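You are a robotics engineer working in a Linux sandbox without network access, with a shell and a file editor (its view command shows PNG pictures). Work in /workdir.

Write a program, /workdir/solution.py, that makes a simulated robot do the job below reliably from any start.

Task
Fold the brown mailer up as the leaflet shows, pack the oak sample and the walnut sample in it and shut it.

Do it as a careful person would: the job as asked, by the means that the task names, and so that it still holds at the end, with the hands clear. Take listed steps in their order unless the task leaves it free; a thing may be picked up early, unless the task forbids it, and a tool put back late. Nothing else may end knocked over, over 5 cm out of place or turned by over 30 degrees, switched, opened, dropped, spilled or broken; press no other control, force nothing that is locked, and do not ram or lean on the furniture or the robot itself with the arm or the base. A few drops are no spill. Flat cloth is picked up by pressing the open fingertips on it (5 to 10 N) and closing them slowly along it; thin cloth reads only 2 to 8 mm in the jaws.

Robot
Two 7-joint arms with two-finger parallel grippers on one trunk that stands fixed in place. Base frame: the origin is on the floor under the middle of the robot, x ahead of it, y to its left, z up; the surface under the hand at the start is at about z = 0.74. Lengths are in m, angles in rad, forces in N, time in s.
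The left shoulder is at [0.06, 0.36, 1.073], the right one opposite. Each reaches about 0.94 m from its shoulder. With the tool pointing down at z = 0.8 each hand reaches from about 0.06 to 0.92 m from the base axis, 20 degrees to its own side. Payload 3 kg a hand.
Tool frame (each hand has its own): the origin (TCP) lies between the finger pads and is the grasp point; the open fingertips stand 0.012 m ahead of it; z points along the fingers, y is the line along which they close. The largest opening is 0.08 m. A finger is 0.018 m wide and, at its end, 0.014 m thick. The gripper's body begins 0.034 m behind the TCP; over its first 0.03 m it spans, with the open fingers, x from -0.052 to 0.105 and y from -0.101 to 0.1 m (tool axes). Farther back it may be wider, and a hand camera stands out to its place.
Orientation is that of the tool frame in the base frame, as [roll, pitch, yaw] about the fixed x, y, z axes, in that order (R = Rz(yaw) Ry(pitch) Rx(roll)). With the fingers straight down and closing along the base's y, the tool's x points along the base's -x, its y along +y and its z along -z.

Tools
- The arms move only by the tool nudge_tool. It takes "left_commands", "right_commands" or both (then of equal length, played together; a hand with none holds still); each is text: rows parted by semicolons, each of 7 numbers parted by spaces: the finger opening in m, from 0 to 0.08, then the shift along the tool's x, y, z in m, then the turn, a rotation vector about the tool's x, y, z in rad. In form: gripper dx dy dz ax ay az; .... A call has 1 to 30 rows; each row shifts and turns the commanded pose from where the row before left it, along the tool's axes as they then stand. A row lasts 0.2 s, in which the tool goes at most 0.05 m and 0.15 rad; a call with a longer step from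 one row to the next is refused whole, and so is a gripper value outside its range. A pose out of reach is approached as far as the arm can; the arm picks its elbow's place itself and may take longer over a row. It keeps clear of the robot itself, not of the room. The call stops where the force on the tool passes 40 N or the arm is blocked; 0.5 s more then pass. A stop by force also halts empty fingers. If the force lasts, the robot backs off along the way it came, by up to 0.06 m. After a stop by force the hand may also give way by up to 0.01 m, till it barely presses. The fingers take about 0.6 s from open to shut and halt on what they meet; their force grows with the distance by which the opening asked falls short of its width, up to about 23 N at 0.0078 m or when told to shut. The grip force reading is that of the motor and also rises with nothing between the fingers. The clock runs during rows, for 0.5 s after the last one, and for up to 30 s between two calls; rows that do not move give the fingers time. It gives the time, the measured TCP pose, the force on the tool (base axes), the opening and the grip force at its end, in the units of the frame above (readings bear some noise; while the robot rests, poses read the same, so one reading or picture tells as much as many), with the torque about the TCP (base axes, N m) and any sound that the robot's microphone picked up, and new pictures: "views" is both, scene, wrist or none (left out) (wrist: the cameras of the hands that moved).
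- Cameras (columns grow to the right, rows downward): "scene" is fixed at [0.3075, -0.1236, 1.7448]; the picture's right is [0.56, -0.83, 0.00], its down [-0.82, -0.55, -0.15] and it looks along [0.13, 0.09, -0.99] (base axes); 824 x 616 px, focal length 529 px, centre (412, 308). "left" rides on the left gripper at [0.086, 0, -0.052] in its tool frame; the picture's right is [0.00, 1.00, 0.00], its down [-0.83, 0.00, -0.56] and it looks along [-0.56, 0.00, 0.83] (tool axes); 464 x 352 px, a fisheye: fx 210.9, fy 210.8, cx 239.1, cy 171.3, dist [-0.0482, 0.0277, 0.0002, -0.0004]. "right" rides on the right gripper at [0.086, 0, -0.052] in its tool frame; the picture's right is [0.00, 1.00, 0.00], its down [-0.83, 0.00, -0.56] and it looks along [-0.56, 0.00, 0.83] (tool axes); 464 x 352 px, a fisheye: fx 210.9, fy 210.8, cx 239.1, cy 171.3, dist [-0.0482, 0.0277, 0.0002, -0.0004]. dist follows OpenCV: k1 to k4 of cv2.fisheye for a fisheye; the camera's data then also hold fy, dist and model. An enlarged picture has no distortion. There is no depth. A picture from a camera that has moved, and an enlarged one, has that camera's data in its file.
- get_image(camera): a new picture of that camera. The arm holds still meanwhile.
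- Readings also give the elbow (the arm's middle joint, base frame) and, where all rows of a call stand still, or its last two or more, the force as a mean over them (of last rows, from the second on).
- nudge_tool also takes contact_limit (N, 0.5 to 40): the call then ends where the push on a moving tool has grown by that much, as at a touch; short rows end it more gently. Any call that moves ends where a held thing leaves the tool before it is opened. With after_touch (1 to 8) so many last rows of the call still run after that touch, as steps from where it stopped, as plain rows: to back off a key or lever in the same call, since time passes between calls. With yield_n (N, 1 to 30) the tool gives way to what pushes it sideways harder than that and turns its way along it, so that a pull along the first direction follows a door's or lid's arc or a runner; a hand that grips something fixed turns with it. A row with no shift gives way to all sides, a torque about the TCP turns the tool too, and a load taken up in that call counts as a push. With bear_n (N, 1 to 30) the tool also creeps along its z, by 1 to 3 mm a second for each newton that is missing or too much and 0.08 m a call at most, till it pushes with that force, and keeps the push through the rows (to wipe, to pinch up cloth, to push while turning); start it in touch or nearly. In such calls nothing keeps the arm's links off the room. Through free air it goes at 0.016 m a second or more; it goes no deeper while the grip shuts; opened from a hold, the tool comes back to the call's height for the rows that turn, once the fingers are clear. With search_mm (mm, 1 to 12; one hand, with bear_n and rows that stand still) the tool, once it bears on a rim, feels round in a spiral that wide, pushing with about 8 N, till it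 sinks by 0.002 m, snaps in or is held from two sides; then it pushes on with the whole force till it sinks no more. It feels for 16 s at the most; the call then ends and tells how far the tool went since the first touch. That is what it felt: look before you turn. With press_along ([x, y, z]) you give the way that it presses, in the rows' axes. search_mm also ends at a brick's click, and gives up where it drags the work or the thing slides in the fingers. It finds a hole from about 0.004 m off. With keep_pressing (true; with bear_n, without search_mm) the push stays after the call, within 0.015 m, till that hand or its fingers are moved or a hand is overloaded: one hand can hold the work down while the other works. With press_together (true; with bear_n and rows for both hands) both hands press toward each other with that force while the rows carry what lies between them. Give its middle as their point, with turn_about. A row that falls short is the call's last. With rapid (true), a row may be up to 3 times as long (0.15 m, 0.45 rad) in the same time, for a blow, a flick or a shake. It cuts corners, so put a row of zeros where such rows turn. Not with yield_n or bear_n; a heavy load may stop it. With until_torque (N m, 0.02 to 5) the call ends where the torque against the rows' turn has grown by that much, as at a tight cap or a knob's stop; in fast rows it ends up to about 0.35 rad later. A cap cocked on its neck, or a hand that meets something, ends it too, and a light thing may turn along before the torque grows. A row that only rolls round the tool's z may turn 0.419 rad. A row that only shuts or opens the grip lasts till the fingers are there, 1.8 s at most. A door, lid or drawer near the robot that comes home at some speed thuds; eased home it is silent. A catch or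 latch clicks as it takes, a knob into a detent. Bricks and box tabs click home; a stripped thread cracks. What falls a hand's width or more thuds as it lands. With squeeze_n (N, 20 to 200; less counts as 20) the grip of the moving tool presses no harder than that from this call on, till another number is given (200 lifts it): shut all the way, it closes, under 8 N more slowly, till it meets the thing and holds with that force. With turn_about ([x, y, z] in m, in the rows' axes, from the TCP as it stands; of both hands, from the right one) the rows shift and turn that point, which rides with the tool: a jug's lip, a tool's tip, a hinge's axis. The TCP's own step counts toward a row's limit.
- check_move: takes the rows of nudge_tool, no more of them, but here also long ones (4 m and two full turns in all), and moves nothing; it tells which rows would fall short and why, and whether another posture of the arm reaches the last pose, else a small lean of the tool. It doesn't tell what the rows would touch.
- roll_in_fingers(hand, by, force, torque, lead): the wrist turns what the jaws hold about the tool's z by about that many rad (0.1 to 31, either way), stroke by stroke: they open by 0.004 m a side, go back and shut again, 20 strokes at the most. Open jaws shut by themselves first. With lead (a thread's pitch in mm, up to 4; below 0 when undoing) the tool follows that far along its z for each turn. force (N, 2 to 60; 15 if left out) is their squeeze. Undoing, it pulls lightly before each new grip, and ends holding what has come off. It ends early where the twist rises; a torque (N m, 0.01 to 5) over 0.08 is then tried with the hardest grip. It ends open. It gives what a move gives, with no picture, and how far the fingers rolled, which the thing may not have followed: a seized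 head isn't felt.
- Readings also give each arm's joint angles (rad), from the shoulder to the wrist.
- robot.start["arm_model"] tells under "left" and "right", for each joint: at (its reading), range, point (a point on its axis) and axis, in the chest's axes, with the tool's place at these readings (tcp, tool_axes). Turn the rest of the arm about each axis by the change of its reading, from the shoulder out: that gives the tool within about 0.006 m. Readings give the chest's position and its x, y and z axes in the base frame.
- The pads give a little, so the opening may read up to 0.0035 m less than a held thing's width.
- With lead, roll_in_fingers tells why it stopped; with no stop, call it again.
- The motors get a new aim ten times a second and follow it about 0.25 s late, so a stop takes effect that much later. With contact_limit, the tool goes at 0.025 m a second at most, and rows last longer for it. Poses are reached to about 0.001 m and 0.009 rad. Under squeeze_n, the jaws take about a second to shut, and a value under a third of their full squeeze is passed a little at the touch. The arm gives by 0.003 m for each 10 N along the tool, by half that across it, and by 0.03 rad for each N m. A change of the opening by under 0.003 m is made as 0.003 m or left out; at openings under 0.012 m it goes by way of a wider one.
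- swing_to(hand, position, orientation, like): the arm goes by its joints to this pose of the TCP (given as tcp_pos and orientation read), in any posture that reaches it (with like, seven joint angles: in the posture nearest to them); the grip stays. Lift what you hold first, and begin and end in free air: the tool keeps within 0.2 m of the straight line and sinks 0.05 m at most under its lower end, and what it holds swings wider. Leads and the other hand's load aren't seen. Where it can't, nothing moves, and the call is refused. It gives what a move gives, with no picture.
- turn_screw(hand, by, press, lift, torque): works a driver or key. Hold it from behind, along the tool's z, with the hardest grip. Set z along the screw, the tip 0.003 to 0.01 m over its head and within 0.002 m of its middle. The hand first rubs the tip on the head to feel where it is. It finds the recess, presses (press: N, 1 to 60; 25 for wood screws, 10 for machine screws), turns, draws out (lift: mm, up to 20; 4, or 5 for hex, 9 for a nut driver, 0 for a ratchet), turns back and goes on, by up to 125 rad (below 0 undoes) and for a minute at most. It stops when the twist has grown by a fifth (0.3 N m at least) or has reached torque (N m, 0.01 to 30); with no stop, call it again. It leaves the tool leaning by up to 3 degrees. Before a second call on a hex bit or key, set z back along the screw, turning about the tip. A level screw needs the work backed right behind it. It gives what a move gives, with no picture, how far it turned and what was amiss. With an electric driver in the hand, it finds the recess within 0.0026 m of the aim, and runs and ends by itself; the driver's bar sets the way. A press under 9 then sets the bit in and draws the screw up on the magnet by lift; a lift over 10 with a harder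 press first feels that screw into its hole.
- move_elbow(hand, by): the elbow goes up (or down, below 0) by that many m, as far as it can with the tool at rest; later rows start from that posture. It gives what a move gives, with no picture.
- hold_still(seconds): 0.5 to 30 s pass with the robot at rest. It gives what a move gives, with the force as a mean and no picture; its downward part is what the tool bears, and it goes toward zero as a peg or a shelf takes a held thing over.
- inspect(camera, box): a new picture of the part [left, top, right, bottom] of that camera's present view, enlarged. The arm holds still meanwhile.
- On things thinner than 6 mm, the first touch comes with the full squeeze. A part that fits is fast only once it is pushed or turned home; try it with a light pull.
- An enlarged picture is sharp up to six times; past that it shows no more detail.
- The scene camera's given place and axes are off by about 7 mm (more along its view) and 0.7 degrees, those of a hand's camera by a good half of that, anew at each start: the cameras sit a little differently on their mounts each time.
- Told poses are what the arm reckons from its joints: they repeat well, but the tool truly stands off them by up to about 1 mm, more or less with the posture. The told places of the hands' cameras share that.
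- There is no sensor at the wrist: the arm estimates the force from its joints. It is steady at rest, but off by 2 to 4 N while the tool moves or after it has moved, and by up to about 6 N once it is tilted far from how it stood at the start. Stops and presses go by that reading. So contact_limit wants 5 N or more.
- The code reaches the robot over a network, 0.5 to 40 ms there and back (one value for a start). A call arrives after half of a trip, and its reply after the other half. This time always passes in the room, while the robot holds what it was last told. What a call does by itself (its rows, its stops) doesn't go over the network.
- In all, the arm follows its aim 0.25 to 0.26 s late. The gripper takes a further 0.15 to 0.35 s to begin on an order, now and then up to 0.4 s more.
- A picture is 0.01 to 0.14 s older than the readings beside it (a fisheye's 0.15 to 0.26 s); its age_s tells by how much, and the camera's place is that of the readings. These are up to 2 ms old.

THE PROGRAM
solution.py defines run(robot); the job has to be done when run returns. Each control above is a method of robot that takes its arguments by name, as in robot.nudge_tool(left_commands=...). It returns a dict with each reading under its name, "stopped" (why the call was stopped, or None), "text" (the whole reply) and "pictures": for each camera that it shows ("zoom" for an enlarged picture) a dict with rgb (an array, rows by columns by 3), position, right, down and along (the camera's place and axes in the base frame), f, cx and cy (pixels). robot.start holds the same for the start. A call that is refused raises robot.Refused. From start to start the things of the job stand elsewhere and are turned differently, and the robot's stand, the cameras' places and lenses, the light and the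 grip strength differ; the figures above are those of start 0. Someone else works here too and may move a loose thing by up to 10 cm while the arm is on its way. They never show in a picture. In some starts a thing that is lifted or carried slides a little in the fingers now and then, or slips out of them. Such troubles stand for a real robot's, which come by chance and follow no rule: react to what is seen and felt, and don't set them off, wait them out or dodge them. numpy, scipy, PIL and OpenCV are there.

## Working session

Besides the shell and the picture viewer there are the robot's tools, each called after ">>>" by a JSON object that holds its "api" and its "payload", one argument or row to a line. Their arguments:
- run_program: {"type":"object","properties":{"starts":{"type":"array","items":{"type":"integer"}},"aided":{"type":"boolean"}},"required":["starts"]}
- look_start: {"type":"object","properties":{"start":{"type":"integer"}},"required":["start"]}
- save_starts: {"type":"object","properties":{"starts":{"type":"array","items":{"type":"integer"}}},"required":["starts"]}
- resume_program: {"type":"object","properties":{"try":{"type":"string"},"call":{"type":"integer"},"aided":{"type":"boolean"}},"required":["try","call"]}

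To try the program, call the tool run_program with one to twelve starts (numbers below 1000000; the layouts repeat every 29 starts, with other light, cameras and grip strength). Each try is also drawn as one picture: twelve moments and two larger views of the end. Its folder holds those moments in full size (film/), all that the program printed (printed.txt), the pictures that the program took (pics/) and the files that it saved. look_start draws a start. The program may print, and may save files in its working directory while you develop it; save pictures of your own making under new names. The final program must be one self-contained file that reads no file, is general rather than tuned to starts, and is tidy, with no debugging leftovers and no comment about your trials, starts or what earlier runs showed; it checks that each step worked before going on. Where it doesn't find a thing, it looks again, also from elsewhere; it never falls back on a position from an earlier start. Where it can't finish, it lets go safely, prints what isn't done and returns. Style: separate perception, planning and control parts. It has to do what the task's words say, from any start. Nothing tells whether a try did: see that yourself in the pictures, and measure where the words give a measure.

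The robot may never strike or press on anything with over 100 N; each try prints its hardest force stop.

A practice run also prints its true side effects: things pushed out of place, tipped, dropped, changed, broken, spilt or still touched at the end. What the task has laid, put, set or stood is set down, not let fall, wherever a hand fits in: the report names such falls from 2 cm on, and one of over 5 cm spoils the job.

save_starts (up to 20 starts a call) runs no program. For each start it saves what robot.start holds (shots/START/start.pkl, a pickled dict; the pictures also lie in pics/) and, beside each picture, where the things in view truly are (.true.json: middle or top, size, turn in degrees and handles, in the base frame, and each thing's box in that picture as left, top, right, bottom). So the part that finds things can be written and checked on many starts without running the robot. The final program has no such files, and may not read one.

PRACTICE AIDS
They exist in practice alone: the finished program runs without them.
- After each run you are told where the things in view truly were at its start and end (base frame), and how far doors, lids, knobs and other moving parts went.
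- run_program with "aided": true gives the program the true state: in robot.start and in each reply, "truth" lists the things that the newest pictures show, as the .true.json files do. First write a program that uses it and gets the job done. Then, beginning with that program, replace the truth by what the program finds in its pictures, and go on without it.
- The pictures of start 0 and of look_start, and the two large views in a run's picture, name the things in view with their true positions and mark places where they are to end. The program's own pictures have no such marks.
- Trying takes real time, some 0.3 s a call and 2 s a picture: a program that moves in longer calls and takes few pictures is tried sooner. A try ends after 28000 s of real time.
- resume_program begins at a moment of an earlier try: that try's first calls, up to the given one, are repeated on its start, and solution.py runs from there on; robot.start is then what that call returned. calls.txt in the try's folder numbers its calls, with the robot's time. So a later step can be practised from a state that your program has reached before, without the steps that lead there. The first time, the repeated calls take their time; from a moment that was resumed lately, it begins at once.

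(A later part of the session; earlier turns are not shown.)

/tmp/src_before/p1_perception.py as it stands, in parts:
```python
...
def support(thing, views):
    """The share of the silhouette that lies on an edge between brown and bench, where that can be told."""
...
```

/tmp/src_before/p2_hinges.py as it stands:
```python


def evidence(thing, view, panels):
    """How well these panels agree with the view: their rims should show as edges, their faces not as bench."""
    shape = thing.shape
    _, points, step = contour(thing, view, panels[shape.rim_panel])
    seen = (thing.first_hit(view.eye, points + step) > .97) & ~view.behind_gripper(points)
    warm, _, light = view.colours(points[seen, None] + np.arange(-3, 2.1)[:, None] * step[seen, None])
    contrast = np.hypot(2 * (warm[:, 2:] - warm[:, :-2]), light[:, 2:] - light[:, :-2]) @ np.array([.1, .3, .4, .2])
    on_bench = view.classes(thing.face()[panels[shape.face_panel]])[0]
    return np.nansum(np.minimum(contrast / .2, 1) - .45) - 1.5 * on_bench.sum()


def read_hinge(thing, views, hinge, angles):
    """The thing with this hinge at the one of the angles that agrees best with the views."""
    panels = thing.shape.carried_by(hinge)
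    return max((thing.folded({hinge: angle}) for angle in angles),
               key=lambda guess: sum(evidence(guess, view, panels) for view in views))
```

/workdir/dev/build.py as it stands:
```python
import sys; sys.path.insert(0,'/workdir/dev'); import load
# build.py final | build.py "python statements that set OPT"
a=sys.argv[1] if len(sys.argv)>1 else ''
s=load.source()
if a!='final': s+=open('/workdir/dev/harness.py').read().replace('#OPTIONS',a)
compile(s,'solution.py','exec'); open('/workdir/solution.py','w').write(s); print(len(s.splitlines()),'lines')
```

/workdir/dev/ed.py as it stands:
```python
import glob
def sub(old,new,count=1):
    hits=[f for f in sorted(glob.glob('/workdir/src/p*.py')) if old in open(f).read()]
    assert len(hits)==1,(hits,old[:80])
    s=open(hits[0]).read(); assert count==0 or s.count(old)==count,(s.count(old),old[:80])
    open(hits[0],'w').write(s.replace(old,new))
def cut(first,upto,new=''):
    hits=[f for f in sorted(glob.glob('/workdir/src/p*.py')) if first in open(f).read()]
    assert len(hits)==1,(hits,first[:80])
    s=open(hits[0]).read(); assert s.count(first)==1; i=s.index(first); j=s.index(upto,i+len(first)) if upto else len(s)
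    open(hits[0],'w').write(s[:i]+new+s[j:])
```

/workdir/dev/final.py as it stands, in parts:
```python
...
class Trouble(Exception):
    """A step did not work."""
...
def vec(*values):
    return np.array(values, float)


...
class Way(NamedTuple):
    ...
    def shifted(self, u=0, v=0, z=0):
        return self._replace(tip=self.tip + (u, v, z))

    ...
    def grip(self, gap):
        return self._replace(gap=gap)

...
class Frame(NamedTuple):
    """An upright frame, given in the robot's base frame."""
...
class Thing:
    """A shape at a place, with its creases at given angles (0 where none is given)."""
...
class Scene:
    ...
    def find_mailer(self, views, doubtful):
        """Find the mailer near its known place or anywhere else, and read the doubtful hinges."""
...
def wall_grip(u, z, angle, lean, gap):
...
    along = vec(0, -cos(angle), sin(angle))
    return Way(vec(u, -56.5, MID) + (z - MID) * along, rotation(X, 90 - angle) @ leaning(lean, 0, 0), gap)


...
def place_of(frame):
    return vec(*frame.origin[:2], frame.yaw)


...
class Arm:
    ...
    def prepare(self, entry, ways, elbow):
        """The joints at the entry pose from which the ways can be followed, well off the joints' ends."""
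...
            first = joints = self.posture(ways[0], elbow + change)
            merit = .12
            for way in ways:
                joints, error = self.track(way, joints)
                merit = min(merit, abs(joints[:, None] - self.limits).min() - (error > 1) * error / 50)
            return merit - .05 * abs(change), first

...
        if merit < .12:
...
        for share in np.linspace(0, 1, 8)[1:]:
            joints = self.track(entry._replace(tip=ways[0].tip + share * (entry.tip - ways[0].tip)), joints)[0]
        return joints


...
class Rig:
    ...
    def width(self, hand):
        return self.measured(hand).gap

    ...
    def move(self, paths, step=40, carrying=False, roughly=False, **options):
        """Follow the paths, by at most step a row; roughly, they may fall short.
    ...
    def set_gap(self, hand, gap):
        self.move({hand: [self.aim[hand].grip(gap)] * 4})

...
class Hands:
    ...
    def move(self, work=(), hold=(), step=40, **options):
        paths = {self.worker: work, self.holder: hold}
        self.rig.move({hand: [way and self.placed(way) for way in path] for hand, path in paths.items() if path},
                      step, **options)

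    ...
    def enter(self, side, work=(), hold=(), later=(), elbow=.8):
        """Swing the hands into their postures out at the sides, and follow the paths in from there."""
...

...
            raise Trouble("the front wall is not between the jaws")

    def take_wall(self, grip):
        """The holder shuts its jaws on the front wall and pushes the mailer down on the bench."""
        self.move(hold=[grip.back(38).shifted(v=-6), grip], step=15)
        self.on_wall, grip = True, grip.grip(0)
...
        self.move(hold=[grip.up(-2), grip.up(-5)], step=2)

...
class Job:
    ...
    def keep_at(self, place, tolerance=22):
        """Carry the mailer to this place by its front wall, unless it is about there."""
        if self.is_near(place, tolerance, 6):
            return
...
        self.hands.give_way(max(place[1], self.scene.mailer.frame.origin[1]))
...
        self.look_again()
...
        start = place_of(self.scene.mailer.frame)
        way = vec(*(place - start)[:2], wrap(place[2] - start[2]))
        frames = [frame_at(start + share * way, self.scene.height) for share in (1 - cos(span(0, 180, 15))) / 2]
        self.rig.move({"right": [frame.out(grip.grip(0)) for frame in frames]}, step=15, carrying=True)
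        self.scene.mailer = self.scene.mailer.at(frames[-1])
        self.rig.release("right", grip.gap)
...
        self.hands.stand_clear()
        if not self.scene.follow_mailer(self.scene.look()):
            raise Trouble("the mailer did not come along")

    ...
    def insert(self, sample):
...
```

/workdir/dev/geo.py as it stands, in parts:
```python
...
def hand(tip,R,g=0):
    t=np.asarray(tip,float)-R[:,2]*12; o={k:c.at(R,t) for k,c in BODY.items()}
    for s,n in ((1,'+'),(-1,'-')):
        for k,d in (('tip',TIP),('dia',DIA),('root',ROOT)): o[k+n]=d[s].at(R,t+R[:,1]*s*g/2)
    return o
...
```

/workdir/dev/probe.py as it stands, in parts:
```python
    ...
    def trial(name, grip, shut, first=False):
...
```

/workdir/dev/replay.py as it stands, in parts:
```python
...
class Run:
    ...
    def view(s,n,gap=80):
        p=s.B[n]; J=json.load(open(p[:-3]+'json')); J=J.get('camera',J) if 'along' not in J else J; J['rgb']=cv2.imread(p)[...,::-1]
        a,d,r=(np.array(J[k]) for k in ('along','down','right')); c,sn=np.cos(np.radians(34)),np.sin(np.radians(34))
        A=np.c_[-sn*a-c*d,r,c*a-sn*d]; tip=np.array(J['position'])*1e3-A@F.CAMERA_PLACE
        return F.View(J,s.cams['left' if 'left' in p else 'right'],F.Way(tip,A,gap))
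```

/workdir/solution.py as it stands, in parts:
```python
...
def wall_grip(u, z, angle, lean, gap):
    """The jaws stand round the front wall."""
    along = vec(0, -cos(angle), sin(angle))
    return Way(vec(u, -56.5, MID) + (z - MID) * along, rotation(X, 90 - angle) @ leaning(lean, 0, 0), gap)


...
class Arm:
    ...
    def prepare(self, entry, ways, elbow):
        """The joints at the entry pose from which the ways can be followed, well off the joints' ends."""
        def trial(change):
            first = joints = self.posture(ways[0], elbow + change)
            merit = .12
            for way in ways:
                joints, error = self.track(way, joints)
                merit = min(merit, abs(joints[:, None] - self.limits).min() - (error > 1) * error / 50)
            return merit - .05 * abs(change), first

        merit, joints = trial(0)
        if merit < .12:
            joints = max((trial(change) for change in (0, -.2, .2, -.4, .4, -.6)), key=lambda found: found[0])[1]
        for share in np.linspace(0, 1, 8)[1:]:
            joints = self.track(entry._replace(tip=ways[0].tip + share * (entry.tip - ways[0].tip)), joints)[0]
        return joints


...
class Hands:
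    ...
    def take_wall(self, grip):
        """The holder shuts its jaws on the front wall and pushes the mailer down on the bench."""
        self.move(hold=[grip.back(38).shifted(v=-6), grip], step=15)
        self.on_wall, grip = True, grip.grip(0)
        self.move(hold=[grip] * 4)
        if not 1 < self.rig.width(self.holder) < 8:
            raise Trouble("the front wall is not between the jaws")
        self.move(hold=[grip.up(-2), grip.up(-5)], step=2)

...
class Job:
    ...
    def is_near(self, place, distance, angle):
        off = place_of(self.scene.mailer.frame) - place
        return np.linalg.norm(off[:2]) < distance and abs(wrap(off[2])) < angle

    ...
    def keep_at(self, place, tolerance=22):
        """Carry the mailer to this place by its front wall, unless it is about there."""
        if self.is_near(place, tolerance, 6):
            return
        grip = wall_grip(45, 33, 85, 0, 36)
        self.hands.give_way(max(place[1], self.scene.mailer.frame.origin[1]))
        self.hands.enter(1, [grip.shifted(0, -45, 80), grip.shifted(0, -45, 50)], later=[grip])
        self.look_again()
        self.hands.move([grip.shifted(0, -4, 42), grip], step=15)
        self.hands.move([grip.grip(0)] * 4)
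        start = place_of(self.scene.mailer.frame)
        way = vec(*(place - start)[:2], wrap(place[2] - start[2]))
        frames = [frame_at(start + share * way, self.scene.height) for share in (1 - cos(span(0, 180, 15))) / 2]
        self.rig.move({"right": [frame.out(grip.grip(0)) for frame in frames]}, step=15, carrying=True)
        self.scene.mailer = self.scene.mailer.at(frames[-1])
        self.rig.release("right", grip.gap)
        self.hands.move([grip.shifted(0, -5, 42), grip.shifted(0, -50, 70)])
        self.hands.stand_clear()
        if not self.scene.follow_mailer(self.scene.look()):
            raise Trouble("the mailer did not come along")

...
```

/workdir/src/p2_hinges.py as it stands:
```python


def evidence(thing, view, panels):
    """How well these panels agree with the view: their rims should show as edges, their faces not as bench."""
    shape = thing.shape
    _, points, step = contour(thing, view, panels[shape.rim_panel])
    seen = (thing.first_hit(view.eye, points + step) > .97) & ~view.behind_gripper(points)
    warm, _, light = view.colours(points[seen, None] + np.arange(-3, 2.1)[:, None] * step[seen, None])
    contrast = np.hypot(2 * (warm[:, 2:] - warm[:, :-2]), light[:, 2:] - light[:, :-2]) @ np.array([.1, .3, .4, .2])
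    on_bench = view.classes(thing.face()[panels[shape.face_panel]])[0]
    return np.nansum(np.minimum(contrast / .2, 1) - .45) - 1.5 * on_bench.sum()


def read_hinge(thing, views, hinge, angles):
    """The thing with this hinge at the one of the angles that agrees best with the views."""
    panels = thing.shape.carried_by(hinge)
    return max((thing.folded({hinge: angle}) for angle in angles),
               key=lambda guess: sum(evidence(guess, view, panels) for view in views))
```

```bash
cd /workdir && python3 - <<'EOF'
import sys; sys.path.insert(0,'dev')
from ed import *
sub('''        grip = wall_grip(45, 33, 85, 0, 36)
''','''        grip = wall_grip(45, 37, 85, 10, 36)
''')
sub('''        self.hands.move([grip.shifted(0, -4, 42), grip], step=15)
        self.hands.move([grip.grip(0)] * 4)
''','''        self.hands.move([grip.shifted(0, -4, 38), grip], step=15)
        self.hands.pinch_wall("right")
''')
sub('''self.hands.enter(1, [grip.shifted(0, -45, 80), grip.shifted(0, -45, 50)], later=[grip])''','''self.hands.enter(1, [grip.shifted(0, -45, 76), grip.shifted(0, -45, 46)], later=[grip])''')
sub('''        self.hands.move([grip.shifted(0, -5, 42), grip.shifted(0, -50, 70)])''','''        self.hands.move([grip.shifted(0, -5, 38), grip.shifted(0, -50, 66)])''')
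sub('''    def take_wall(self, grip):
''','''    def pinch_wall(self, hand):
        self.rig.set_gap(hand, 0)
        if not 1 < self.rig.width(hand) < 8:
            raise Trouble("the front wall is not between the jaws")

    def take_wall(self, grip):
''')
sub('''        self.move(hold=[grip] * 4)
        if not 1 < self.rig.width(self.holder) < 8:
            raise Trouble("the front wall is not between the jaws")
''','''        self.pinch_wall(self.holder)
''')
sub('''    """The jaws stand round the front wall."""''','''    """The jaws stand round the front wall. They lean along it, as square pads can cling to the card."""''')
sub('def trial(change):','def rated(change):'); sub('merit, joints = trial(0)','merit, joints = rated(0)'); sub('max((trial(change)','max((rated(change)')
EOF
cat > /tmp/a.py <<'EOF'
import sys; sys.path.insert(0,'/workdir/dev')
from replay import *
R=Run('106_start595'); sc=R.sc
sc.mailer=F.Thing(F.MAILER,F.Frame(F.vec(508,59,740.3),-88),{'front wall':82,'back wall':85,'lid':13,'tuck flap':2})
for a in (267,274,281,288):
    V=[R.view(a),R.view(a+1)]
    ok=sc.find_mailer(V,[]); print(a,ok,F.place_of(sc.mailer.frame),'%.2f'%F.support(sc.mailer,V),[v.hand.tip for v in V])
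EOF
cd dev && python3 /tmp/a.py; sed -n '/^def follow/,/^class Scene/p' ../src/p1_perception.py ../src/p2_hinges.py | head -70
```

```text
267 True [ 326.5 -171.3  452.3] 0.55 [array([ 450.7,  299.5, 1080.2]), array([ 452.3, -130.6, 1080.3])]
274 True [ 327.  -170.8  272.4] 0.61 [array([ 450.9,  299.6, 1080.3]), array([ 452.4, -130.7, 1080.6])]
281 True [ 325.5 -171.3  272.3] 0.63 [array([ 450.6,  299.4, 1080.2]), array([ 452.4, -130.2, 1081. ])]
288 True [ 325.8 -171.1  272.4] 0.64 [array([ 450.5,  299.5, 1080.1]), array([ 452.7, -131.1, 1081.3])]
```

```bash
cd /workdir && python3 - <<'EOF'
import sys; sys.path.insert(0,'dev')
from ed import *
sub('''        if self.is_near(place, tolerance, 6):
            return
        grip = wall_grip(''','''        if self.is_near(place, tolerance, 6):
            return
        if not self.is_near(place, np.inf, 70):
            raise Trouble("the mailer is turned so far that the arms would cross")
        grip = wall_grip(''')
EOF
python3 dev/build.py final && awk 'length>120' solution.py; diff dev/final_105.py solution.py; cp solution.py dev/final_112.py; md5sum solution.py
```

```text
1964 lines
703c703
<     """The jaws stand round the front wall."""
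---
>     """The jaws stand round the front wall. They lean along it, as square pads can cling to the card."""
1154c1154
<         def trial(change):
---
>         def rated(change):
1162c1162
<         merit, joints = trial(0)
---
>         merit, joints = rated(0)
1164c1164
<             joints = max((trial(change) for change in (0, -.2, .2, -.4, .4, -.6)), key=lambda found: found[0])[1]
---
>             joints = max((rated(change) for change in (0, -.2, .2, -.4, .4, -.6)), key=lambda found: found[0])[1]
1381a1382,1386
>     def pinch_wall(self, hand):
>         self.rig.set_gap(hand, 0)
>         if not 1 < self.rig.width(hand) < 8:
>             raise Trouble("the front wall is not between the jaws")
> 
1386,1388c1391
<         self.move(hold=[grip] * 4)
<         if not 1 < self.rig.width(self.holder) < 8:
<             raise Trouble("the front wall is not between the jaws")
---
>         self.pinch_wall(self.holder)
1626c1629,1631
<         grip = wall_grip(45, 33, 85, 0, 36)
---
>         if not self.is_near(place, np.inf, 70):
>             raise Trouble("the mailer is turned so far that the arms would cross")
>         grip = wall_grip(45, 37, 85, 10, 36)
1628c1633
<         self.hands.enter(1, [grip.shifted(0, -45, 80), grip.shifted(0, -45, 50)], later=[grip])
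---
>         self.hands.enter(1, [grip.shifted(0, -45, 76), grip.shifted(0, -45, 46)], later=[grip])
1630,1631c1635,1636
<         self.hands.move([grip.shifted(0, -4, 42), grip], step=15)
<         self.hands.move([grip.grip(0)] * 4)
---
>         self.hands.move([grip.shifted(0, -4, 38), grip], step=15)
>         self.hands.pinch_wall("right")
1638c1643
<         self.hands.move([grip.shifted(0, -5, 42), grip.shifted(0, -50, 70)])
---
>         self.hands.move([grip.shifted(0, -5, 38), grip.shifted(0, -50, 66)])
28dcdb6163f16dc63feca3b26697d5e7  solution.py
```

>>> {"api": "run_program", "payload": {
  "starts": [885,893,888,889,890,891,892,894,895,884,882,873]
}}

```text
start 885: the program ran to its end; ended at 826 s after 491 calls; force stops 0; side effects: none; picture: runs/112_start885/film.png
truly, at the start (base frame, m): brown mailer middle [0.388, 0.165, 0.741], turned -82.0 degrees; oak sample middle [0.39, -0.14, 0.748], turned -173.0 degrees; brown mailer inside top [0.392, 0.165, 0.743], turned -82.0 degrees; walnut sample middle [0.553, -0.064, 0.748], turned 14.0 degrees; brown mailer left lid wing middle [0.544, 0.293, 0.741], turned to 0.0 degrees (shut 90.0, open 0.0); brown mailer lid middle [0.559, 0.19, 0.741], turned to -0.0 degrees (shut 90.0, open 0.0); brown mailer tuck flap middle [0.639, 0.202, 0.741], turned to -0.0 degrees (shut 90.0, open 0.0); brown mailer left back ear middle [0.456, 0.291, 0.741], turned to 0.0 degrees (shut 90.0, open 0.0); brown mailer back wall middle [0.474, 0.177, 0.741], turned to -0.0 degrees (shut 90.0, open 0.0); brown mailer right lid wing middle [0.575, 0.087, 0.741], turned to 0.0 degrees (shut 90.0, open 0.0); brown mailer left outer wall middle [0.37, 0.287, 0.741], turned to -0.0 degrees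 (shut 90.0, open 0.0); brown mailer left wall top middle [0.365, 0.321, 0.741], turned to 0.0 degrees (shut 90.0, open 0.0); brown mailer left inner wall middle [0.36, 0.354, 0.741], turned to 0.0 degrees (shut 90.0, open 0.0); brown mailer right inner wall middle [0.416, -0.024, 0.741], turned to 0.0 degrees (shut 90.0, open 0.0); brown mailer right back ear middle [0.49, 0.064, 0.741], turned to 0.0 degrees (shut 90.0, open 0.0); knurled screw middle [0.668, 0.543, 0.764], turned 90.0 degrees
truly, at the end (base frame, m): brown mailer right wall top middle [0.514, -0.029, 0.803], turned to 88.4 degrees (shut 90.0, open 0.0); brown mailer right lid wing middle [0.514, -0.021, 0.778], turned to 89.0 degrees (shut 90.0, open 0.0); brown mailer right outer wall middle [0.514, -0.032, 0.772], turned to 89.5 degrees (shut 90.0, open 0.0); brown mailer right inner wall middle [0.514, -0.025, 0.773], turned to 90.9 degrees (shut 90.0, open 0.0); brown mailer left wall top middle [0.509, 0.151, 0.803], turned to 88.6 degrees (shut 90.0, open 0.0); brown mailer lid middle [0.512, 0.061, 0.8], turned to 91.4 degrees (shut 90.0, open 0.0); brown mailer left lid wing middle [0.51, 0.144, 0.778], turned to 89.0 degrees (shut 90.0, open 0.0); brown mailer left outer wall middle [0.509, 0.155, 0.772], turned to 89.5 degrees (shut 90.0, open 0.0); brown mailer left inner wall middle [0.509, 0.148, 0.773], turned to 90.7 degrees (shut 90.0, open 0.0); brown mailer front wall middle [0.455, 0.06, 0.772], turned to 89.3 degrees (shut 90.0, open 0.0); mailer leaflet middle [0.814, 0.046, 0.873], turned -93.0 degrees; brown mailer back wall middle [0.567, 0.063, 0.772], turned to 91.1 degrees (shut 90.0, open 0.0); end bracket middle [0.475, -0.338, 0.757], turned 5.0 degrees; knurled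 screw middle [0.668, 0.543, 0.764], turned 90.0 degrees; chain link middle [0.363, -0.425, 0.757], turned 0.0 degrees; screw stand middle [0.668, 0.573, 0.753], turned -90.0 degrees
truly, parts that move: brown mailer left lid wing turns from 90 (shut) to 0 (open) degrees: 0 at the start, 0 to 150.6 on the way, 89 at the end; brown mailer lid turns from 90 (shut) to 0 (open) degrees: -0 at the start, -0 to 91.4 on the way, 91.4 at the end; brown mailer tuck flap turns from 90 (shut) to 0 (open) degrees: -0 at the start, -18.4 to 119.7 on the way, 88.2 at the end; brown mailer left back ear turns from 90 (shut) to 0 (open) degrees: 0 at the start, -15.9 to 144.3 on the way, 89.5 at the end; brown mailer back wall turns from 90 (shut) to 0 (open) degrees: -0 at the start, -0 to 143.3 on the way, 91.1 at the end; brown mailer right lid wing turns from 90 (shut) to 0 (open) degrees: 0 at the start, 0 to 149.8 on the way, 89 at the end; brown mailer left outer wall turns from 90 (shut) to 0 (open) degrees: -0 at the start, -0 to 90.4 on the way, 89.5 at the end; brown mailer left wall top turns from 90 (shut) to 0 (open) degrees: 0 at the start, -0.3 to 99.3 on the way, 88.6 at the end
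Could not make room on the bench: the sample has moved
The samples are packed and the mailer is shut.

start 893: the program ran to its end; ended at 802 s after 446 calls; force stops 0; side effects: none; picture: runs/112_start893/film.png
truly, at the start (base frame, m): brown mailer middle [0.44, 0.195, 0.741], turned 156.0 degrees; oak sample middle [0.489, -0.158, 0.748], turned 49.0 degrees; brown mailer inside top [0.439, 0.192, 0.743], turned 156.0 degrees; walnut sample middle [0.667, -0.083, 0.748], turned 80.0 degrees; brown mailer front wall middle [0.476, 0.274, 0.741], turned to 0.0 degrees (shut 90.0, open 0.0); brown mailer right front ear middle [0.371, 0.321, 0.741], turned to -0.0 degrees (shut 90.0, open 0.0); brown mailer right outer wall middle [0.327, 0.246, 0.741], turned to -0.0 degrees (shut 90.0, open 0.0); brown mailer left front ear middle [0.58, 0.226, 0.741], turned to -0.0 degrees (shut 90.0, open 0.0); brown mailer right wall top middle [0.296, 0.26, 0.741], turned to -0.0 degrees (shut 90.0, open 0.0); brown mailer back wall middle [0.405, 0.116, 0.741], turned to -0.0 degrees (shut 90.0, open 0.0); brown mailer left outer wall middle [0.553, 0.145, 0.741], turned to -0.0 degrees (shut 90.0, open 0.0); brown mailer right inner wall middle [0.266, 0.274, 0.741], turned to -0.0 degrees (shut 90.0, open 0.0); brown mailer right back ear middle [0.3, 0.164, 0.741], turned to 0.0 degrees (shut 90.0, open 0.0); brown mailer left wall top middle [0.584, 0.131, 0.741], turned to 0.0 degrees (shut 90.0, open 0.0); brown mailer left back ear middle [0.51, 0.07, 0.741], turned to 0.0 degrees (shut 90.0, open 0.0); brown mailer left inner wall middle [0.615, 0.117, 0.741], turned to 0.0 degrees (shut 90.0, open 0.0)
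truly, at the end (base frame, m): brown mailer right wall top middle [0.52, -0.029, 0.803], turned to 87.9 degrees (shut 90.0, open 0.0); brown mailer right lid wing middle [0.521, -0.021, 0.778], turned to 89.6 degrees (shut 90.0, open 0.0); brown mailer right outer wall middle [0.52, -0.033, 0.772], turned to 89.5 degrees (shut 90.0, open 0.0); brown mailer right inner wall middle [0.52, -0.025, 0.773], turned to 91.5 degrees (shut 90.0, open 0.0); mailer leaflet middle [0.863, 0.115, 0.873], turned -89.0 degrees; brown mailer left wall top middle [0.528, 0.151, 0.803], turned to 88.9 degrees (shut 90.0, open 0.0); brown mailer lid middle [0.524, 0.061, 0.8], turned to 91.3 degrees (shut 90.0, open 0.0); brown mailer left lid wing middle [0.528, 0.143, 0.778], turned to 89.0 degrees (shut 90.0, open 0.0); brown mailer left outer wall middle [0.528, 0.154, 0.772], turned to 89.5 degrees (shut 90.0, open 0.0); brown mailer front wall middle [0.467, 0.063, 0.772], turned to 89.3 degrees (shut 90.0, open 0.0); brown mailer left inner wall middle [0.527, 0.147, 0.773], turned to 90.5 degrees (shut 90.0, open 0.0); brown mailer tuck flap middle [0.47, 0.063, 0.771], turned to 88.3 degrees (shut 90.0, open 0.0); brown mailer back wall middle [0.58, 0.058, 0.772], turned to 91.1 degrees (shut 90.0, open 0.0); end bracket middle [0.525, -0.338, 0.757], turned 5.0 degrees; knurled screw middle [0.718, 0.543, 0.764], turned 90.0 degrees; chain link middle [0.413, -0.425, 0.757], turned 0.0 degrees
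truly, parts that move: brown mailer front wall turns from 90 (shut) to 0 (open) degrees: 0 at the start, 0 to 140 on the way, 89.3 at the end; brown mailer right front ear turns from 90 (shut) to 0 (open) degrees: -0 at the start, -10.7 to 148.4 on the way, 89.5 at the end; brown mailer right outer wall turns from 90 (shut) to 0 (open) degrees: -0 at the start, -1.9 to 90.4 on the way, 89.5 at the end; brown mailer left front ear turns from 90 (shut) to 0 (open) degrees: -0 at the start, -10.7 to 145.3 on the way, 89.5 at the end; brown mailer right wall top turns from 90 (shut) to 0 (open) degrees: -0 at the start, -0.3 to 91 on the way, 87.9 at the end; brown mailer back wall turns from 90 (shut) to 0 (open) degrees: -0 at the start, -0 to 143.1 on the way, 91.1 at the end; brown mailer left outer wall turns from 90 (shut) to 0 (open) degrees: -0 at the start, -0 to 90.4 on the way, 89.5 at the end; brown mailer right inner wall turns from 90 (shut) to 0 (open) degrees: -0 at the start, -0 to 111.2 on the way, 91.5 at the end
The samples are packed and the mailer is shut.

start 888: the program ran to its end; ended at 853 s after 508 calls; force stops 0; side effects: none; picture: runs/112_start888/film.png
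truly, at the start (base frame, m): brown mailer middle [0.413, 0.091, 0.741], turned -121.0 degrees; oak sample middle [0.421, -0.269, 0.748], turned -90.0 degrees; brown mailer inside top [0.417, 0.089, 0.743], turned -121.0 degrees; walnut sample middle [0.674, -0.27, 0.748], turned 26.0 degrees; mailer leaflet middle [0.868, 0.025, 0.873], turned -89.0 degrees; brown mailer left lid wing middle [0.615, 0.09, 0.741], turned to 0.0 degrees (shut 90.0, open 0.0); end bracket middle [0.525, -0.438, 0.757], turned 5.0 degrees; brown mailer left back ear middle [0.546, 0.145, 0.741], turned to 0.0 degrees (shut 90.0, open 0.0); brown mailer lid middle [0.561, 0.001, 0.741], turned to -0.0 degrees (shut 90.0, open 0.0); brown mailer tuck flap middle [0.631, -0.041, 0.741], turned to -0.0 degrees (shut 90.0, open 0.0); brown mailer back wall middle [0.488, 0.046, 0.741], turned to -0.0 degrees (shut 90.0, open 0.0); brown mailer left wall top middle [0.495, 0.226, 0.741], turned to 0.0 degrees (shut 90.0, open 0.0); brown mailer left inner wall middle [0.512, 0.254, 0.741], turned to 0.0 degrees (shut 90.0, open 0.0); brown mailer left outer wall middle [0.478, 0.197, 0.741], turned to -0.0 degrees (shut 90.0, open 0.0); chain link middle [0.413, -0.525, 0.757], turned 0.0 degrees; brown mailer right lid wing middle [0.507, -0.088, 0.741], turned to 0.0 degrees (shut 90.0, open 0.0)
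truly, at the end (base frame, m): brown mailer right wall top middle [0.509, -0.051, 0.803], turned to 88.4 degrees (shut 90.0, open 0.0); brown mailer right lid wing middle [0.51, -0.043, 0.779], turned to 89.4 degrees (shut 90.0, open 0.0); brown mailer right outer wall middle [0.509, -0.054, 0.772], turned to 89.5 degrees (shut 90.0, open 0.0); brown mailer left wall top middle [0.516, 0.129, 0.803], turned to 88.3 degrees (shut 90.0, open 0.0); brown mailer lid middle [0.513, 0.039, 0.801], turned to 90.3 degrees (shut 90.0, open 0.0); brown mailer left lid wing middle [0.516, 0.121, 0.779], turned to 89.6 degrees (shut 90.0, open 0.0); brown mailer left outer wall middle [0.517, 0.133, 0.772], turned to 89.5 degrees (shut 90.0, open 0.0); brown mailer left inner wall middle [0.516, 0.126, 0.773], turned to 91.0 degrees (shut 90.0, open 0.0); brown mailer tuck flap middle [0.459, 0.041, 0.773], turned to 89.3 degrees (shut 90.0, open 0.0); brown mailer front wall middle [0.456, 0.042, 0.772], turned to 89.2 degrees (shut 90.0, open 0.0); knurled screw middle [0.718, 0.443, 0.764], turned 90.0 degrees; mailer leaflet middle [0.868, 0.025, 0.873], turned -89.0 degrees; brown mailer back wall middle [0.569, 0.037, 0.772], turned to 91.2 degrees (shut 90.0, open 0.0); screw stand middle [0.718, 0.473, 0.753], turned -90.0 degrees; knurled screw middle [0.718, 0.503, 0.764], turned 90.0 degrees; red sanding drum middle [0.543, 0.443, 0.75], turned 90.0 degrees
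truly, parts that move: brown mailer left lid wing turns from 90 (shut) to 0 (open) degrees: 0 at the start, 0 to 151.1 on the way, 89.6 at the end; brown mailer left back ear turns from 90 (shut) to 0 (open) degrees: 0 at the start, -16.5 to 141.9 on the way, 89.5 at the end; brown mailer lid turns from 90 (shut) to 0 (open) degrees: -0 at the start, -0 to 90.3 on the way, 90.3 at the end; brown mailer tuck flap turns from 90 (shut) to 0 (open) degrees: -0 at the start, -20 to 115.1 on the way, 89.3 at the end; brown mailer back wall turns from 90 (shut) to 0 (open) degrees: -0 at the start, -0 to 143.6 on the way, 91.2 at the end; brown mailer left wall top turns from 90 (shut) to 0 (open) degrees: 0 at the start, -0.3 to 99.2 on the way, 88.3 at the end; brown mailer left inner wall turns from 90 (shut) to 0 (open) degrees: 0 at the start, 0 to 110.5 on the way, 91 at the end; brown mailer left outer wall turns from 90 (shut) to 0 (open) degrees: -0 at the start, -0.4 to 90.4 on the way, 89.5 at the end
Could not pack the second sample: stopped in row 7 (right hand): the held thing left the tool; the commanded pose is now the measured one
The samples are packed and the mailer is shut.

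start 889: the program ran to its end; ended at 743 s after 424 calls; force stops 0; side effects: none; picture: runs/112_start889/film.png
truly, at the start (base frame, m): brown mailer middle [0.452, 0.1, 0.741], turned -26.0 degrees; oak sample middle [0.4, -0.085, 0.748], turned 172.0 degrees; brown mailer inside top [0.453, 0.104, 0.743], turned -26.0 degrees; walnut sample middle [0.363, -0.206, 0.748], turned 136.0 degrees; brown mailer tuck flap middle [0.564, 0.328, 0.741], turned to -0.0 degrees (shut 90.0, open 0.0); brown mailer lid middle [0.528, 0.255, 0.741], turned to -0.0 degrees (shut 90.0, open 0.0); brown mailer right lid wing middle [0.622, 0.209, 0.741], turned to 0.0 degrees (shut 90.0, open 0.0); brown mailer left lid wing middle [0.435, 0.302, 0.741], turned to 0.0 degrees (shut 90.0, open 0.0); brown mailer back wall middle [0.49, 0.178, 0.741], turned to -0.0 degrees (shut 90.0, open 0.0); brown mailer right back ear middle [0.593, 0.126, 0.741], turned to 0.0 degrees (shut 90.0, open 0.0); brown mailer left back ear middle [0.387, 0.228, 0.741], turned to 0.0 degrees (shut 90.0, open 0.0); brown mailer right outer wall middle [0.563, 0.045, 0.741], turned to -0.0 degrees (shut 90.0, open 0.0); red sanding drum middle [0.543, 0.543, 0.75], turned 90.0 degrees; brown mailer right front ear middle [0.517, -0.028, 0.741], turned to -0.0 degrees (shut 90.0, open 0.0); end bracket middle [0.525, -0.338, 0.757], turned 5.0 degrees; brown mailer right wall top middle [0.593, 0.03, 0.741], turned to 0.0 degrees (shut 90.0, open 0.0)
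truly, at the end (base frame, m): brown mailer right wall top middle [0.543, -0.034, 0.803], turned to 88.2 degrees (shut 90.0, open 0.0); brown mailer right lid wing middle [0.543, -0.026, 0.778], turned to 89.8 degrees (shut 90.0, open 0.0); brown mailer right outer wall middle [0.543, -0.037, 0.772], turned to 89.5 degrees (shut 90.0, open 0.0); brown mailer right inner wall middle [0.542, -0.03, 0.773], turned to 91.1 degrees (shut 90.0, open 0.0); brown mailer left wall top middle [0.536, 0.147, 0.803], turned to 89.7 degrees (shut 90.0, open 0.0); mailer leaflet middle [0.875, 0.124, 0.873], turned -90.0 degrees; brown mailer lid middle [0.54, 0.056, 0.8], turned to 91.3 degrees (shut 90.0, open 0.0); brown mailer left lid wing middle [0.537, 0.139, 0.778], turned to 89.0 degrees (shut 90.0, open 0.0); brown mailer left outer wall middle [0.536, 0.15, 0.772], turned to 89.5 degrees (shut 90.0, open 0.0); brown mailer left inner wall middle [0.537, 0.143, 0.773], turned to 89.7 degrees (shut 90.0, open 0.0); brown mailer front wall middle [0.483, 0.054, 0.772], turned to 89.3 degrees (shut 90.0, open 0.0); brown mailer back wall middle [0.595, 0.058, 0.772], turned to 91.1 degrees (shut 90.0, open 0.0); end bracket middle [0.525, -0.338, 0.757], turned 5.0 degrees; knurled screw middle [0.718, 0.543, 0.764], turned 90.0 degrees; chain link middle [0.413, -0.425, 0.757], turned 0.0 degrees; screw stand middle [0.718, 0.573, 0.753], turned -90.0 degrees
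truly, parts that move: brown mailer tuck flap turns from 90 (shut) to 0 (open) degrees: -0 at the start, -20.6 to 119.3 on the way, 88.2 at the end; brown mailer lid turns from 90 (shut) to 0 (open) degrees: -0 at the start, -0 to 91.3 on the way, 91.3 at the end; brown mailer right lid wing turns from 90 (shut) to 0 (open) degrees: 0 at the start, 0 to 151.3 on the way, 89.8 at the end; brown mailer left lid wing turns from 90 (shut) to 0 (open) degrees: 0 at the start, -0.4 to 150 on the way, 89 at the end; brown mailer back wall turns from 90 (shut) to 0 (open) degrees: -0 at the start, -0 to 143.5 on the way, 91.1 at the end; brown mailer right back ear turns from 90 (shut) to 0 (open) degrees: 0 at the start, -16.3 to 142 on the way, 89.5 at the end; brown mailer left back ear turns from 90 (shut) to 0 (open) degrees: 0 at the start, -16.3 to 143.7 on the way, 89.5 at the end; brown mailer right outer wall turns from 90 (shut) to 0 (open) degrees: -0 at the start, -0 to 90.4 on the way, 89.5 at the end
The samples are packed and the mailer is shut.

start 890: the program ran to its end; ended at 864 s after 509 calls; force stops 0; side effects: none; picture: runs/112_start890/film.png
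truly, at the start (base frame, m): brown mailer middle [0.525, 0.232, 0.741], turned -93.0 degrees; oak sample middle [0.421, -0.16, 0.748], turned 110.0 degrees; brown mailer inside top [0.529, 0.232, 0.743], turned -93.0 degrees; walnut sample middle [0.618, -0.053, 0.748], turned 91.0 degrees; brown mailer left outer wall middle [0.532, 0.356, 0.741], turned to -0.0 degrees (shut 90.0, open 0.0); brown mailer left wall top middle [0.534, 0.39, 0.741], turned to 0.0 degrees (shut 90.0, open 0.0); brown mailer left front ear middle [0.446, 0.352, 0.741], turned to -0.0 degrees (shut 90.0, open 0.0); brown mailer left inner wall middle [0.536, 0.423, 0.741], turned to 0.0 degrees (shut 90.0, open 0.0); brown mailer left back ear middle [0.617, 0.342, 0.741], turned to 0.0 degrees (shut 90.0, open 0.0); brown mailer front wall middle [0.438, 0.237, 0.741], turned to 0.0 degrees (shut 90.0, open 0.0); brown mailer back wall middle [0.612, 0.227, 0.741], turned to -0.0 degrees (shut 90.0, open 0.0); end bracket middle [0.575, -0.238, 0.757], turned 5.0 degrees; brown mailer left lid wing middle [0.704, 0.327, 0.741], turned to 0.0 degrees (shut 90.0, open 0.0); brown mailer lid middle [0.697, 0.223, 0.741], turned to -0.0 degrees (shut 90.0, open 0.0); brown mailer right outer wall middle [0.518, 0.109, 0.741], turned to -0.0 degrees (shut 90.0, open 0.0); brown mailer right front ear middle [0.433, 0.123, 0.741], turned to -0.0 degrees (shut 90.0, open 0.0)
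truly, at the end (base frame, m): brown mailer right wall top middle [0.505, -0.032, 0.803], turned to 88.9 degrees (shut 90.0, open 0.0); brown mailer right lid wing middle [0.506, -0.024, 0.778], turned to 89.7 degrees (shut 90.0, open 0.0); brown mailer right outer wall middle [0.505, -0.035, 0.772], turned to 89.5 degrees (shut 90.0, open 0.0); brown mailer right inner wall middle [0.505, -0.028, 0.773], turned to 90.5 degrees (shut 90.0, open 0.0); brown mailer left wall top middle [0.512, 0.148, 0.803], turned to 89.7 degrees (shut 90.0, open 0.0); brown mailer lid middle [0.509, 0.058, 0.8], turned to 91.4 degrees (shut 90.0, open 0.0); brown mailer left lid wing middle [0.512, 0.14, 0.778], turned to 90.1 degrees (shut 90.0, open 0.0); brown mailer left outer wall middle [0.512, 0.151, 0.772], turned to 89.5 degrees (shut 90.0, open 0.0); mailer leaflet middle [0.927, 0.205, 0.873], turned -90.0 degrees; brown mailer front wall middle [0.452, 0.06, 0.772], turned to 89.3 degrees (shut 90.0, open 0.0); brown mailer left inner wall middle [0.512, 0.144, 0.773], turned to 89.7 degrees (shut 90.0, open 0.0); end bracket middle [0.575, -0.238, 0.757], turned 5.0 degrees; brown mailer back wall middle [0.564, 0.056, 0.772], turned to 91.0 degrees (shut 90.0, open 0.0); chain link middle [0.463, -0.325, 0.757], turned 0.0 degrees; chain link middle [0.458, -0.42, 0.757], turned -6.0 degrees
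truly, parts that move: brown mailer left outer wall turns from 90 (shut) to 0 (open) degrees: -0 at the start, -0 to 90.4 on the way, 89.5 at the end; brown mailer left wall top turns from 90 (shut) to 0 (open) degrees: 0 at the start, -0.4 to 99.2 on the way, 89.7 at the end; brown mailer left front ear turns from 90 (shut) to 0 (open) degrees: -0 at the start, -11.4 to 144.7 on the way, 89.5 at the end; brown mailer left inner wall turns from 90 (shut) to 0 (open) degrees: 0 at the start, 0 to 102.2 on the way, 89.7 at the end; brown mailer left back ear turns from 90 (shut) to 0 (open) degrees: 0 at the start, -14.2 to 142.7 on the way, 89.5 at the end; brown mailer front wall turns from 90 (shut) to 0 (open) degrees: 0 at the start, 0 to 140.4 on the way, 89.3 at the end; brown mailer back wall turns from 90 (shut) to 0 (open) degrees: -0 at the start, -0 to 142.9 on the way, 91 at the end; brown mailer left lid wing turns from 90 (shut) to 0 (open) degrees: 0 at the start, 0 to 151.7 on the way, 90.1 at the end
Could not make room on the bench: the sample has moved
Could not pack the first sample: stopped in row 4 (right hand): the held thing left the tool; the commanded pose is now the measured one
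Could not pack the first sample: stopped in row 12 (right hand): the held thing left the tool; the commanded pose is now the measured one
Could not fold the right wing: the right wing stands at 70 degrees
The samples are packed and the mailer is shut.

start 891: the program ran to its end; ended at 281 s after 202 calls; force stops 0; side effects: none; picture: runs/112_start891/film.png
truly, at the start (base frame, m): brown mailer middle [0.447, 0.134, 0.741], turned -69.0 degrees; oak sample middle [0.455, -0.156, 0.748], turned -106.0 degrees; brown mailer inside top [0.451, 0.136, 0.743], turned -69.0 degrees; walnut sample middle [0.726, -0.013, 0.748], turned 176.0 degrees; end bracket middle [0.575, -0.238, 0.757], turned 5.0 degrees; brown mailer right inner wall middle [0.517, -0.044, 0.741], turned to 0.0 degrees (shut 90.0, open 0.0); chain link middle [0.463, -0.325, 0.757], turned 0.0 degrees; brown mailer right wall top middle [0.505, -0.013, 0.741], turned to 0.0 degrees (shut 90.0, open 0.0); brown mailer left back ear middle [0.485, 0.272, 0.741], turned to 0.0 degrees (shut 90.0, open 0.0); brown mailer left lid wing middle [0.57, 0.295, 0.741], turned to 0.0 degrees (shut 90.0, open 0.0); brown mailer right outer wall middle [0.492, 0.019, 0.741], turned to -0.0 degrees (shut 90.0, open 0.0); brown mailer left wall top middle [0.39, 0.281, 0.741], turned to 0.0 degrees (shut 90.0, open 0.0); brown mailer left inner wall middle [0.378, 0.312, 0.741], turned to 0.0 degrees (shut 90.0, open 0.0); brown mailer left outer wall middle [0.402, 0.25, 0.741], turned to -0.0 degrees (shut 90.0, open 0.0); brown mailer right back ear middle [0.569, 0.058, 0.741], turned to 0.0 degrees (shut 90.0, open 0.0); chain link middle [0.458, -0.42, 0.757], turned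 -6.0 degrees
truly, at the end (base frame, m): brown mailer middle [0.426, 0.141, 0.742], turned -86.0 degrees; oak sample middle [0.392, -0.212, 0.748], turned -106.0 degrees; brown mailer inside top [0.43, 0.141, 0.743], turned -86.0 degrees; walnut sample middle [0.772, -0.135, 0.748], turned 176.0 degrees; brown mailer left front ear middle [0.358, 0.252, 0.77], turned to -0.8 degrees (shut 90.0, open 0.0); brown mailer left wall top middle [0.416, 0.298, 0.742], turned to -0.0 degrees (shut 90.0, open 0.0); brown mailer left outer wall middle [0.418, 0.265, 0.742], turned to 0.0 degrees (shut 90.0, open 0.0); brown mailer left inner wall middle [0.413, 0.332, 0.742], turned to -0.0 degrees (shut 90.0, open 0.0); brown mailer left back ear middle [0.504, 0.261, 0.742], turned to 0.0 degrees (shut 90.0, open 0.0); brown mailer right inner wall middle [0.439, -0.05, 0.742], turned to -0.0 degrees (shut 90.0, open 0.0); brown mailer right front ear middle [0.373, 0.022, 0.77], turned to -0.8 degrees (shut 90.0, open 0.0); brown mailer right wall top middle [0.436, -0.017, 0.742], turned to 0.0 degrees (shut 90.0, open 0.0); brown mailer front wall middle [0.366, 0.137, 0.771], turned to 83.0 degrees (shut 90.0, open 0.0); end bracket middle [0.575, -0.238, 0.757], turned 5.0 degrees; brown mailer left lid wing middle [0.592, 0.257, 0.742], turned to 0.0 degrees (shut 90.0, open 0.0); brown mailer right outer wall middle [0.434, 0.017, 0.742], turned to 0.0 degrees (shut 90.0, open 0.0)
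truly, parts that move: brown mailer right inner wall turns from 90 (shut) to 0 (open) degrees: 0 at the start, 0 to 0 on the way, -0 at the end; brown mailer right wall top turns from 90 (shut) to 0 (open) degrees: 0 at the start, 0 to 0 on the way, 0 at the end; brown mailer left back ear turns from 90 (shut) to 0 (open) degrees: 0 at the start, 0 to 0 on the way, 0 at the end; brown mailer left lid wing turns from 90 (shut) to 0 (open) degrees: 0 at the start, 0 to 0 on the way, 0 at the end; brown mailer right outer wall turns from 90 (shut) to 0 (open) degrees: -0 at the start, -0 to -0 on the way, 0 at the end; brown mailer left wall top turns from 90 (shut) to 0 (open) degrees: 0 at the start, 0 to 0 on the way, -0 at the end; brown mailer left inner wall turns from 90 (shut) to 0 (open) degrees: 0 at the start, 0 to 0 on the way, -0 at the end; brown mailer left outer wall turns from 90 (shut) to 0 (open) degrees: -0 at the start, -0 to -0 on the way, 0 at the end
Could not raise the tuck flap's edge: the mailer has moved
Could not raise the tuck flap's edge: the mailer has moved
Could not raise the tuck flap's edge: the mailer has moved
Could not raise the tuck flap's edge: the mailer has moved
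Could not raise the tuck flap's edge: the mailer has moved
Not done: raise the tuck flap's edge; fold the back wall; fold the right ears; fold the left ears; roll the right wall in; roll the left wall in; pack the first sample; pack the second sample; fold the right wing; fold the left wing; shut the lid

start 892: the program ran to its end; ended at 996 s after 571 calls; force stops 0; side effects: none; picture: runs/112_start892/film.png
truly, at the start (base frame, m): brown mailer middle [0.394, 0.08, 0.741], turned -69.0 degrees; oak sample middle [0.363, -0.188, 0.748], turned 91.0 degrees; brown mailer inside top [0.398, 0.081, 0.743], turned -69.0 degrees; walnut sample middle [0.572, -0.227, 0.748], turned 92.0 degrees; end bracket middle [0.475, -0.438, 0.757], turned 5.0 degrees; mailer leaflet middle [0.799, 0.113, 0.873], turned -89.0 degrees; brown mailer right inner wall middle [0.462, -0.099, 0.741], turned to 0.0 degrees (shut 90.0, open 0.0); brown mailer tuck flap middle [0.632, 0.17, 0.741], turned to -0.0 degrees (shut 90.0, open 0.0); brown mailer lid middle [0.555, 0.141, 0.741], turned to -0.0 degrees (shut 90.0, open 0.0); brown mailer right wall top middle [0.45, -0.068, 0.741], turned to 0.0 degrees (shut 90.0, open 0.0); chain link middle [0.363, -0.525, 0.757], turned 0.0 degrees; brown mailer left lid wing middle [0.519, 0.239, 0.741], turned to 0.0 degrees (shut 90.0, open 0.0); brown mailer right front ear middle [0.355, -0.058, 0.741], turned to -0.0 degrees (shut 90.0, open 0.0); brown mailer right outer wall middle [0.438, -0.036, 0.741], turned to -0.0 degrees (shut 90.0, open 0.0); brown mailer right lid wing middle [0.593, 0.043, 0.741], turned to 0.0 degrees (shut 90.0, open 0.0); knurled screw middle [0.668, 0.443, 0.764],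 turned 90.0 degrees
truly, at the end (base frame, m): brown mailer right wall top middle [0.496, -0.05, 0.803], turned to 89.3 degrees (shut 90.0, open 0.0); mailer leaflet middle [0.799, 0.113, 0.873], turned -89.0 degrees; brown mailer right lid wing middle [0.496, -0.042, 0.778], turned to 89.0 degrees (shut 90.0, open 0.0); brown mailer right outer wall middle [0.496, -0.053, 0.772], turned to 89.5 degrees (shut 90.0, open 0.0); brown mailer right inner wall middle [0.496, -0.046, 0.773], turned to 90.0 degrees (shut 90.0, open 0.0); brown mailer left wall top middle [0.493, 0.131, 0.803], turned to 89.0 degrees (shut 90.0, open 0.0); brown mailer lid middle [0.495, 0.041, 0.8], turned to 91.3 degrees (shut 90.0, open 0.0); brown mailer left lid wing middle [0.494, 0.123, 0.778], turned to 89.0 degrees (shut 90.0, open 0.0); brown mailer left outer wall middle [0.493, 0.134, 0.772], turned to 89.5 degrees (shut 90.0, open 0.0); brown mailer left inner wall middle [0.493, 0.127, 0.773], turned to 90.4 degrees (shut 90.0, open 0.0); brown mailer front wall middle [0.438, 0.04, 0.772], turned to 89.3 degrees (shut 90.0, open 0.0); brown mailer tuck flap middle [0.441, 0.04, 0.771], turned to 88.3 degrees (shut 90.0, open 0.0); knurled screw middle [0.668, 0.443, 0.764], turned 90.0 degrees; brown mailer back wall middle [0.55, 0.041, 0.772], turned to 91.1 degrees (shut 90.0, open 0.0); screw stand middle [0.668, 0.473, 0.753], turned -90.0 degrees; knurled screw middle [0.668, 0.503, 0.764], turned 90.0 degrees
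truly, parts that move: brown mailer right inner wall turns from 90 (shut) to 0 (open) degrees: 0 at the start, -1 to 104.7 on the way, 90 at the end; brown mailer tuck flap turns from 90 (shut) to 0 (open) degrees: -0 at the start, -20.2 to 118.6 on the way, 88.3 at the end; brown mailer lid turns from 90 (shut) to 0 (open) degrees: -0 at the start, -0 to 91.3 on the way, 91.3 at the end; brown mailer right wall top turns from 90 (shut) to 0 (open) degrees: 0 at the start, -0.3 to 99 on the way, 89.3 at the end; brown mailer left lid wing turns from 90 (shut) to 0 (open) degrees: 0 at the start, -0.3 to 154.8 on the way, 89 at the end; brown mailer right front ear turns from 90 (shut) to 0 (open) degrees: -0 at the start, -14 to 146.9 on the way, 89.5 at the end; brown mailer right outer wall turns from 90 (shut) to 0 (open) degrees: -0 at the start, -1.7 to 90.4 on the way, 89.5 at the end; brown mailer right lid wing turns from 90 (shut) to 0 (open) degrees: 0 at the start, -0.3 to 156.2 on the way, 89 at the end
Could not roll the right wall in: the tabs did not click
The samples are packed and the mailer is shut.

start 894: the program ran to its end; ended at 783 s after 447 calls; force stops 0; side effects: none; picture: runs/112_start894/film.png
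truly, at the start (base frame, m): brown mailer middle [0.431, 0.191, 0.741], turned -89.0 degrees; oak sample middle [0.421, -0.183, 0.748], turned -78.0 degrees; brown mailer inside top [0.435, 0.191, 0.743], turned -89.0 degrees; walnut sample middle [0.555, -0.085, 0.748], turned 36.0 degrees; brown mailer left back ear middle [0.514, 0.307, 0.741], turned to 0.0 degrees (shut 90.0, open 0.0); end bracket middle [0.525, -0.288, 0.757], turned 5.0 degrees; brown mailer left lid wing middle [0.602, 0.298, 0.741], turned to 0.0 degrees (shut 90.0, open 0.0); brown mailer back wall middle [0.518, 0.192, 0.741], turned to -0.0 degrees (shut 90.0, open 0.0); brown mailer left outer wall middle [0.429, 0.315, 0.741], turned to -0.0 degrees (shut 90.0, open 0.0); brown mailer left wall top middle [0.428, 0.349, 0.741], turned to 0.0 degrees (shut 90.0, open 0.0); brown mailer lid middle [0.603, 0.194, 0.741], turned to -0.0 degrees (shut 90.0, open 0.0); brown mailer left inner wall middle [0.427, 0.382, 0.741], turned to 0.0 degrees (shut 90.0, open 0.0); brown mailer left front ear middle [0.343, 0.304, 0.741], turned to -0.0 degrees (shut 90.0, open 0.0); brown mailer tuck flap middle [0.685, 0.195, 0.741], turned to -0.0 degrees (shut 90.0, open 0.0); brown mailer right lid wing middle [0.606, 0.089, 0.741], turned to 0.0 degrees (shut 90.0, open 0.0); mailer leaflet middle [0.847, 0.095, 0.873], turned -91.0 degrees
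truly, at the end (base frame, m): brown mailer middle [0.522, 0.099, 0.741], turned -93.0 degrees; brown mailer right wall top middle [0.518, 0.009, 0.803], turned to 88.9 degrees (shut 90.0, open 0.0); brown mailer right lid wing middle [0.518, 0.018, 0.778], turned to 90.0 degrees (shut 90.0, open 0.0); brown mailer right outer wall middle [0.517, 0.006, 0.772], turned to 89.5 degrees (shut 90.0, open 0.0); brown mailer right inner wall middle [0.518, 0.013, 0.773], turned to 90.4 degrees (shut 90.0, open 0.0); brown mailer left wall top middle [0.527, 0.19, 0.803], turned to 89.3 degrees (shut 90.0, open 0.0); brown mailer lid middle [0.523, 0.099, 0.801], turned to 90.7 degrees (shut 90.0, open 0.0); mailer leaflet middle [0.847, 0.095, 0.873], turned -91.0 degrees; brown mailer left lid wing middle [0.527, 0.182, 0.778], turned to 89.0 degrees (shut 90.0, open 0.0); brown mailer left outer wall middle [0.527, 0.193, 0.772], turned to 89.5 degrees (shut 90.0, open 0.0); brown mailer left inner wall middle [0.527, 0.186, 0.773], turned to 90.0 degrees (shut 90.0, open 0.0); brown mailer tuck flap middle [0.468, 0.102, 0.772], turned to 88.9 degrees (shut 90.0, open 0.0); brown mailer front wall middle [0.465, 0.102, 0.772], turned to 89.2 degrees (shut 90.0, open 0.0); brown mailer back wall middle [0.578, 0.097, 0.772], turned to 91.2 degrees (shut 90.0, open 0.0); end bracket middle [0.525, -0.288, 0.757], turned 5.0 degrees; knurled screw middle [0.718, 0.593, 0.764], turned 90.0 degrees
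truly, parts that move: brown mailer left back ear turns from 90 (shut) to 0 (open) degrees: 0 at the start, -17.4 to 143 on the way, 89.5 at the end; brown mailer left lid wing turns from 90 (shut) to 0 (open) degrees: 0 at the start, 0 to 150.2 on the way, 89 at the end; brown mailer back wall turns from 90 (shut) to 0 (open) degrees: -0 at the start, -0 to 143.9 on the way, 91.2 at the end; brown mailer left outer wall turns from 90 (shut) to 0 (open) degrees: -0 at the start, -0 to 90.4 on the way, 89.5 at the end; brown mailer left wall top turns from 90 (shut) to 0 (open) degrees: 0 at the start, -0.3 to 99.2 on the way, 89.3 at the end; brown mailer lid turns from 90 (shut) to 0 (open) degrees: -0 at the start, -0 to 90.7 on the way, 90.7 at the end; brown mailer left inner wall turns from 90 (shut) to 0 (open) degrees: 0 at the start, 0 to 107.6 on the way, 90 at the end; brown mailer left front ear turns from 90 (shut) to 0 (open) degrees: -0 at the start, -12.1 to 146.4 on the way, 89.5 at the end
The samples are packed and the mailer is shut.

start 895: the program ran to its end; ended at 774 s after 443 calls; force stops 0; side effects: none; picture: runs/112_start895/film.png
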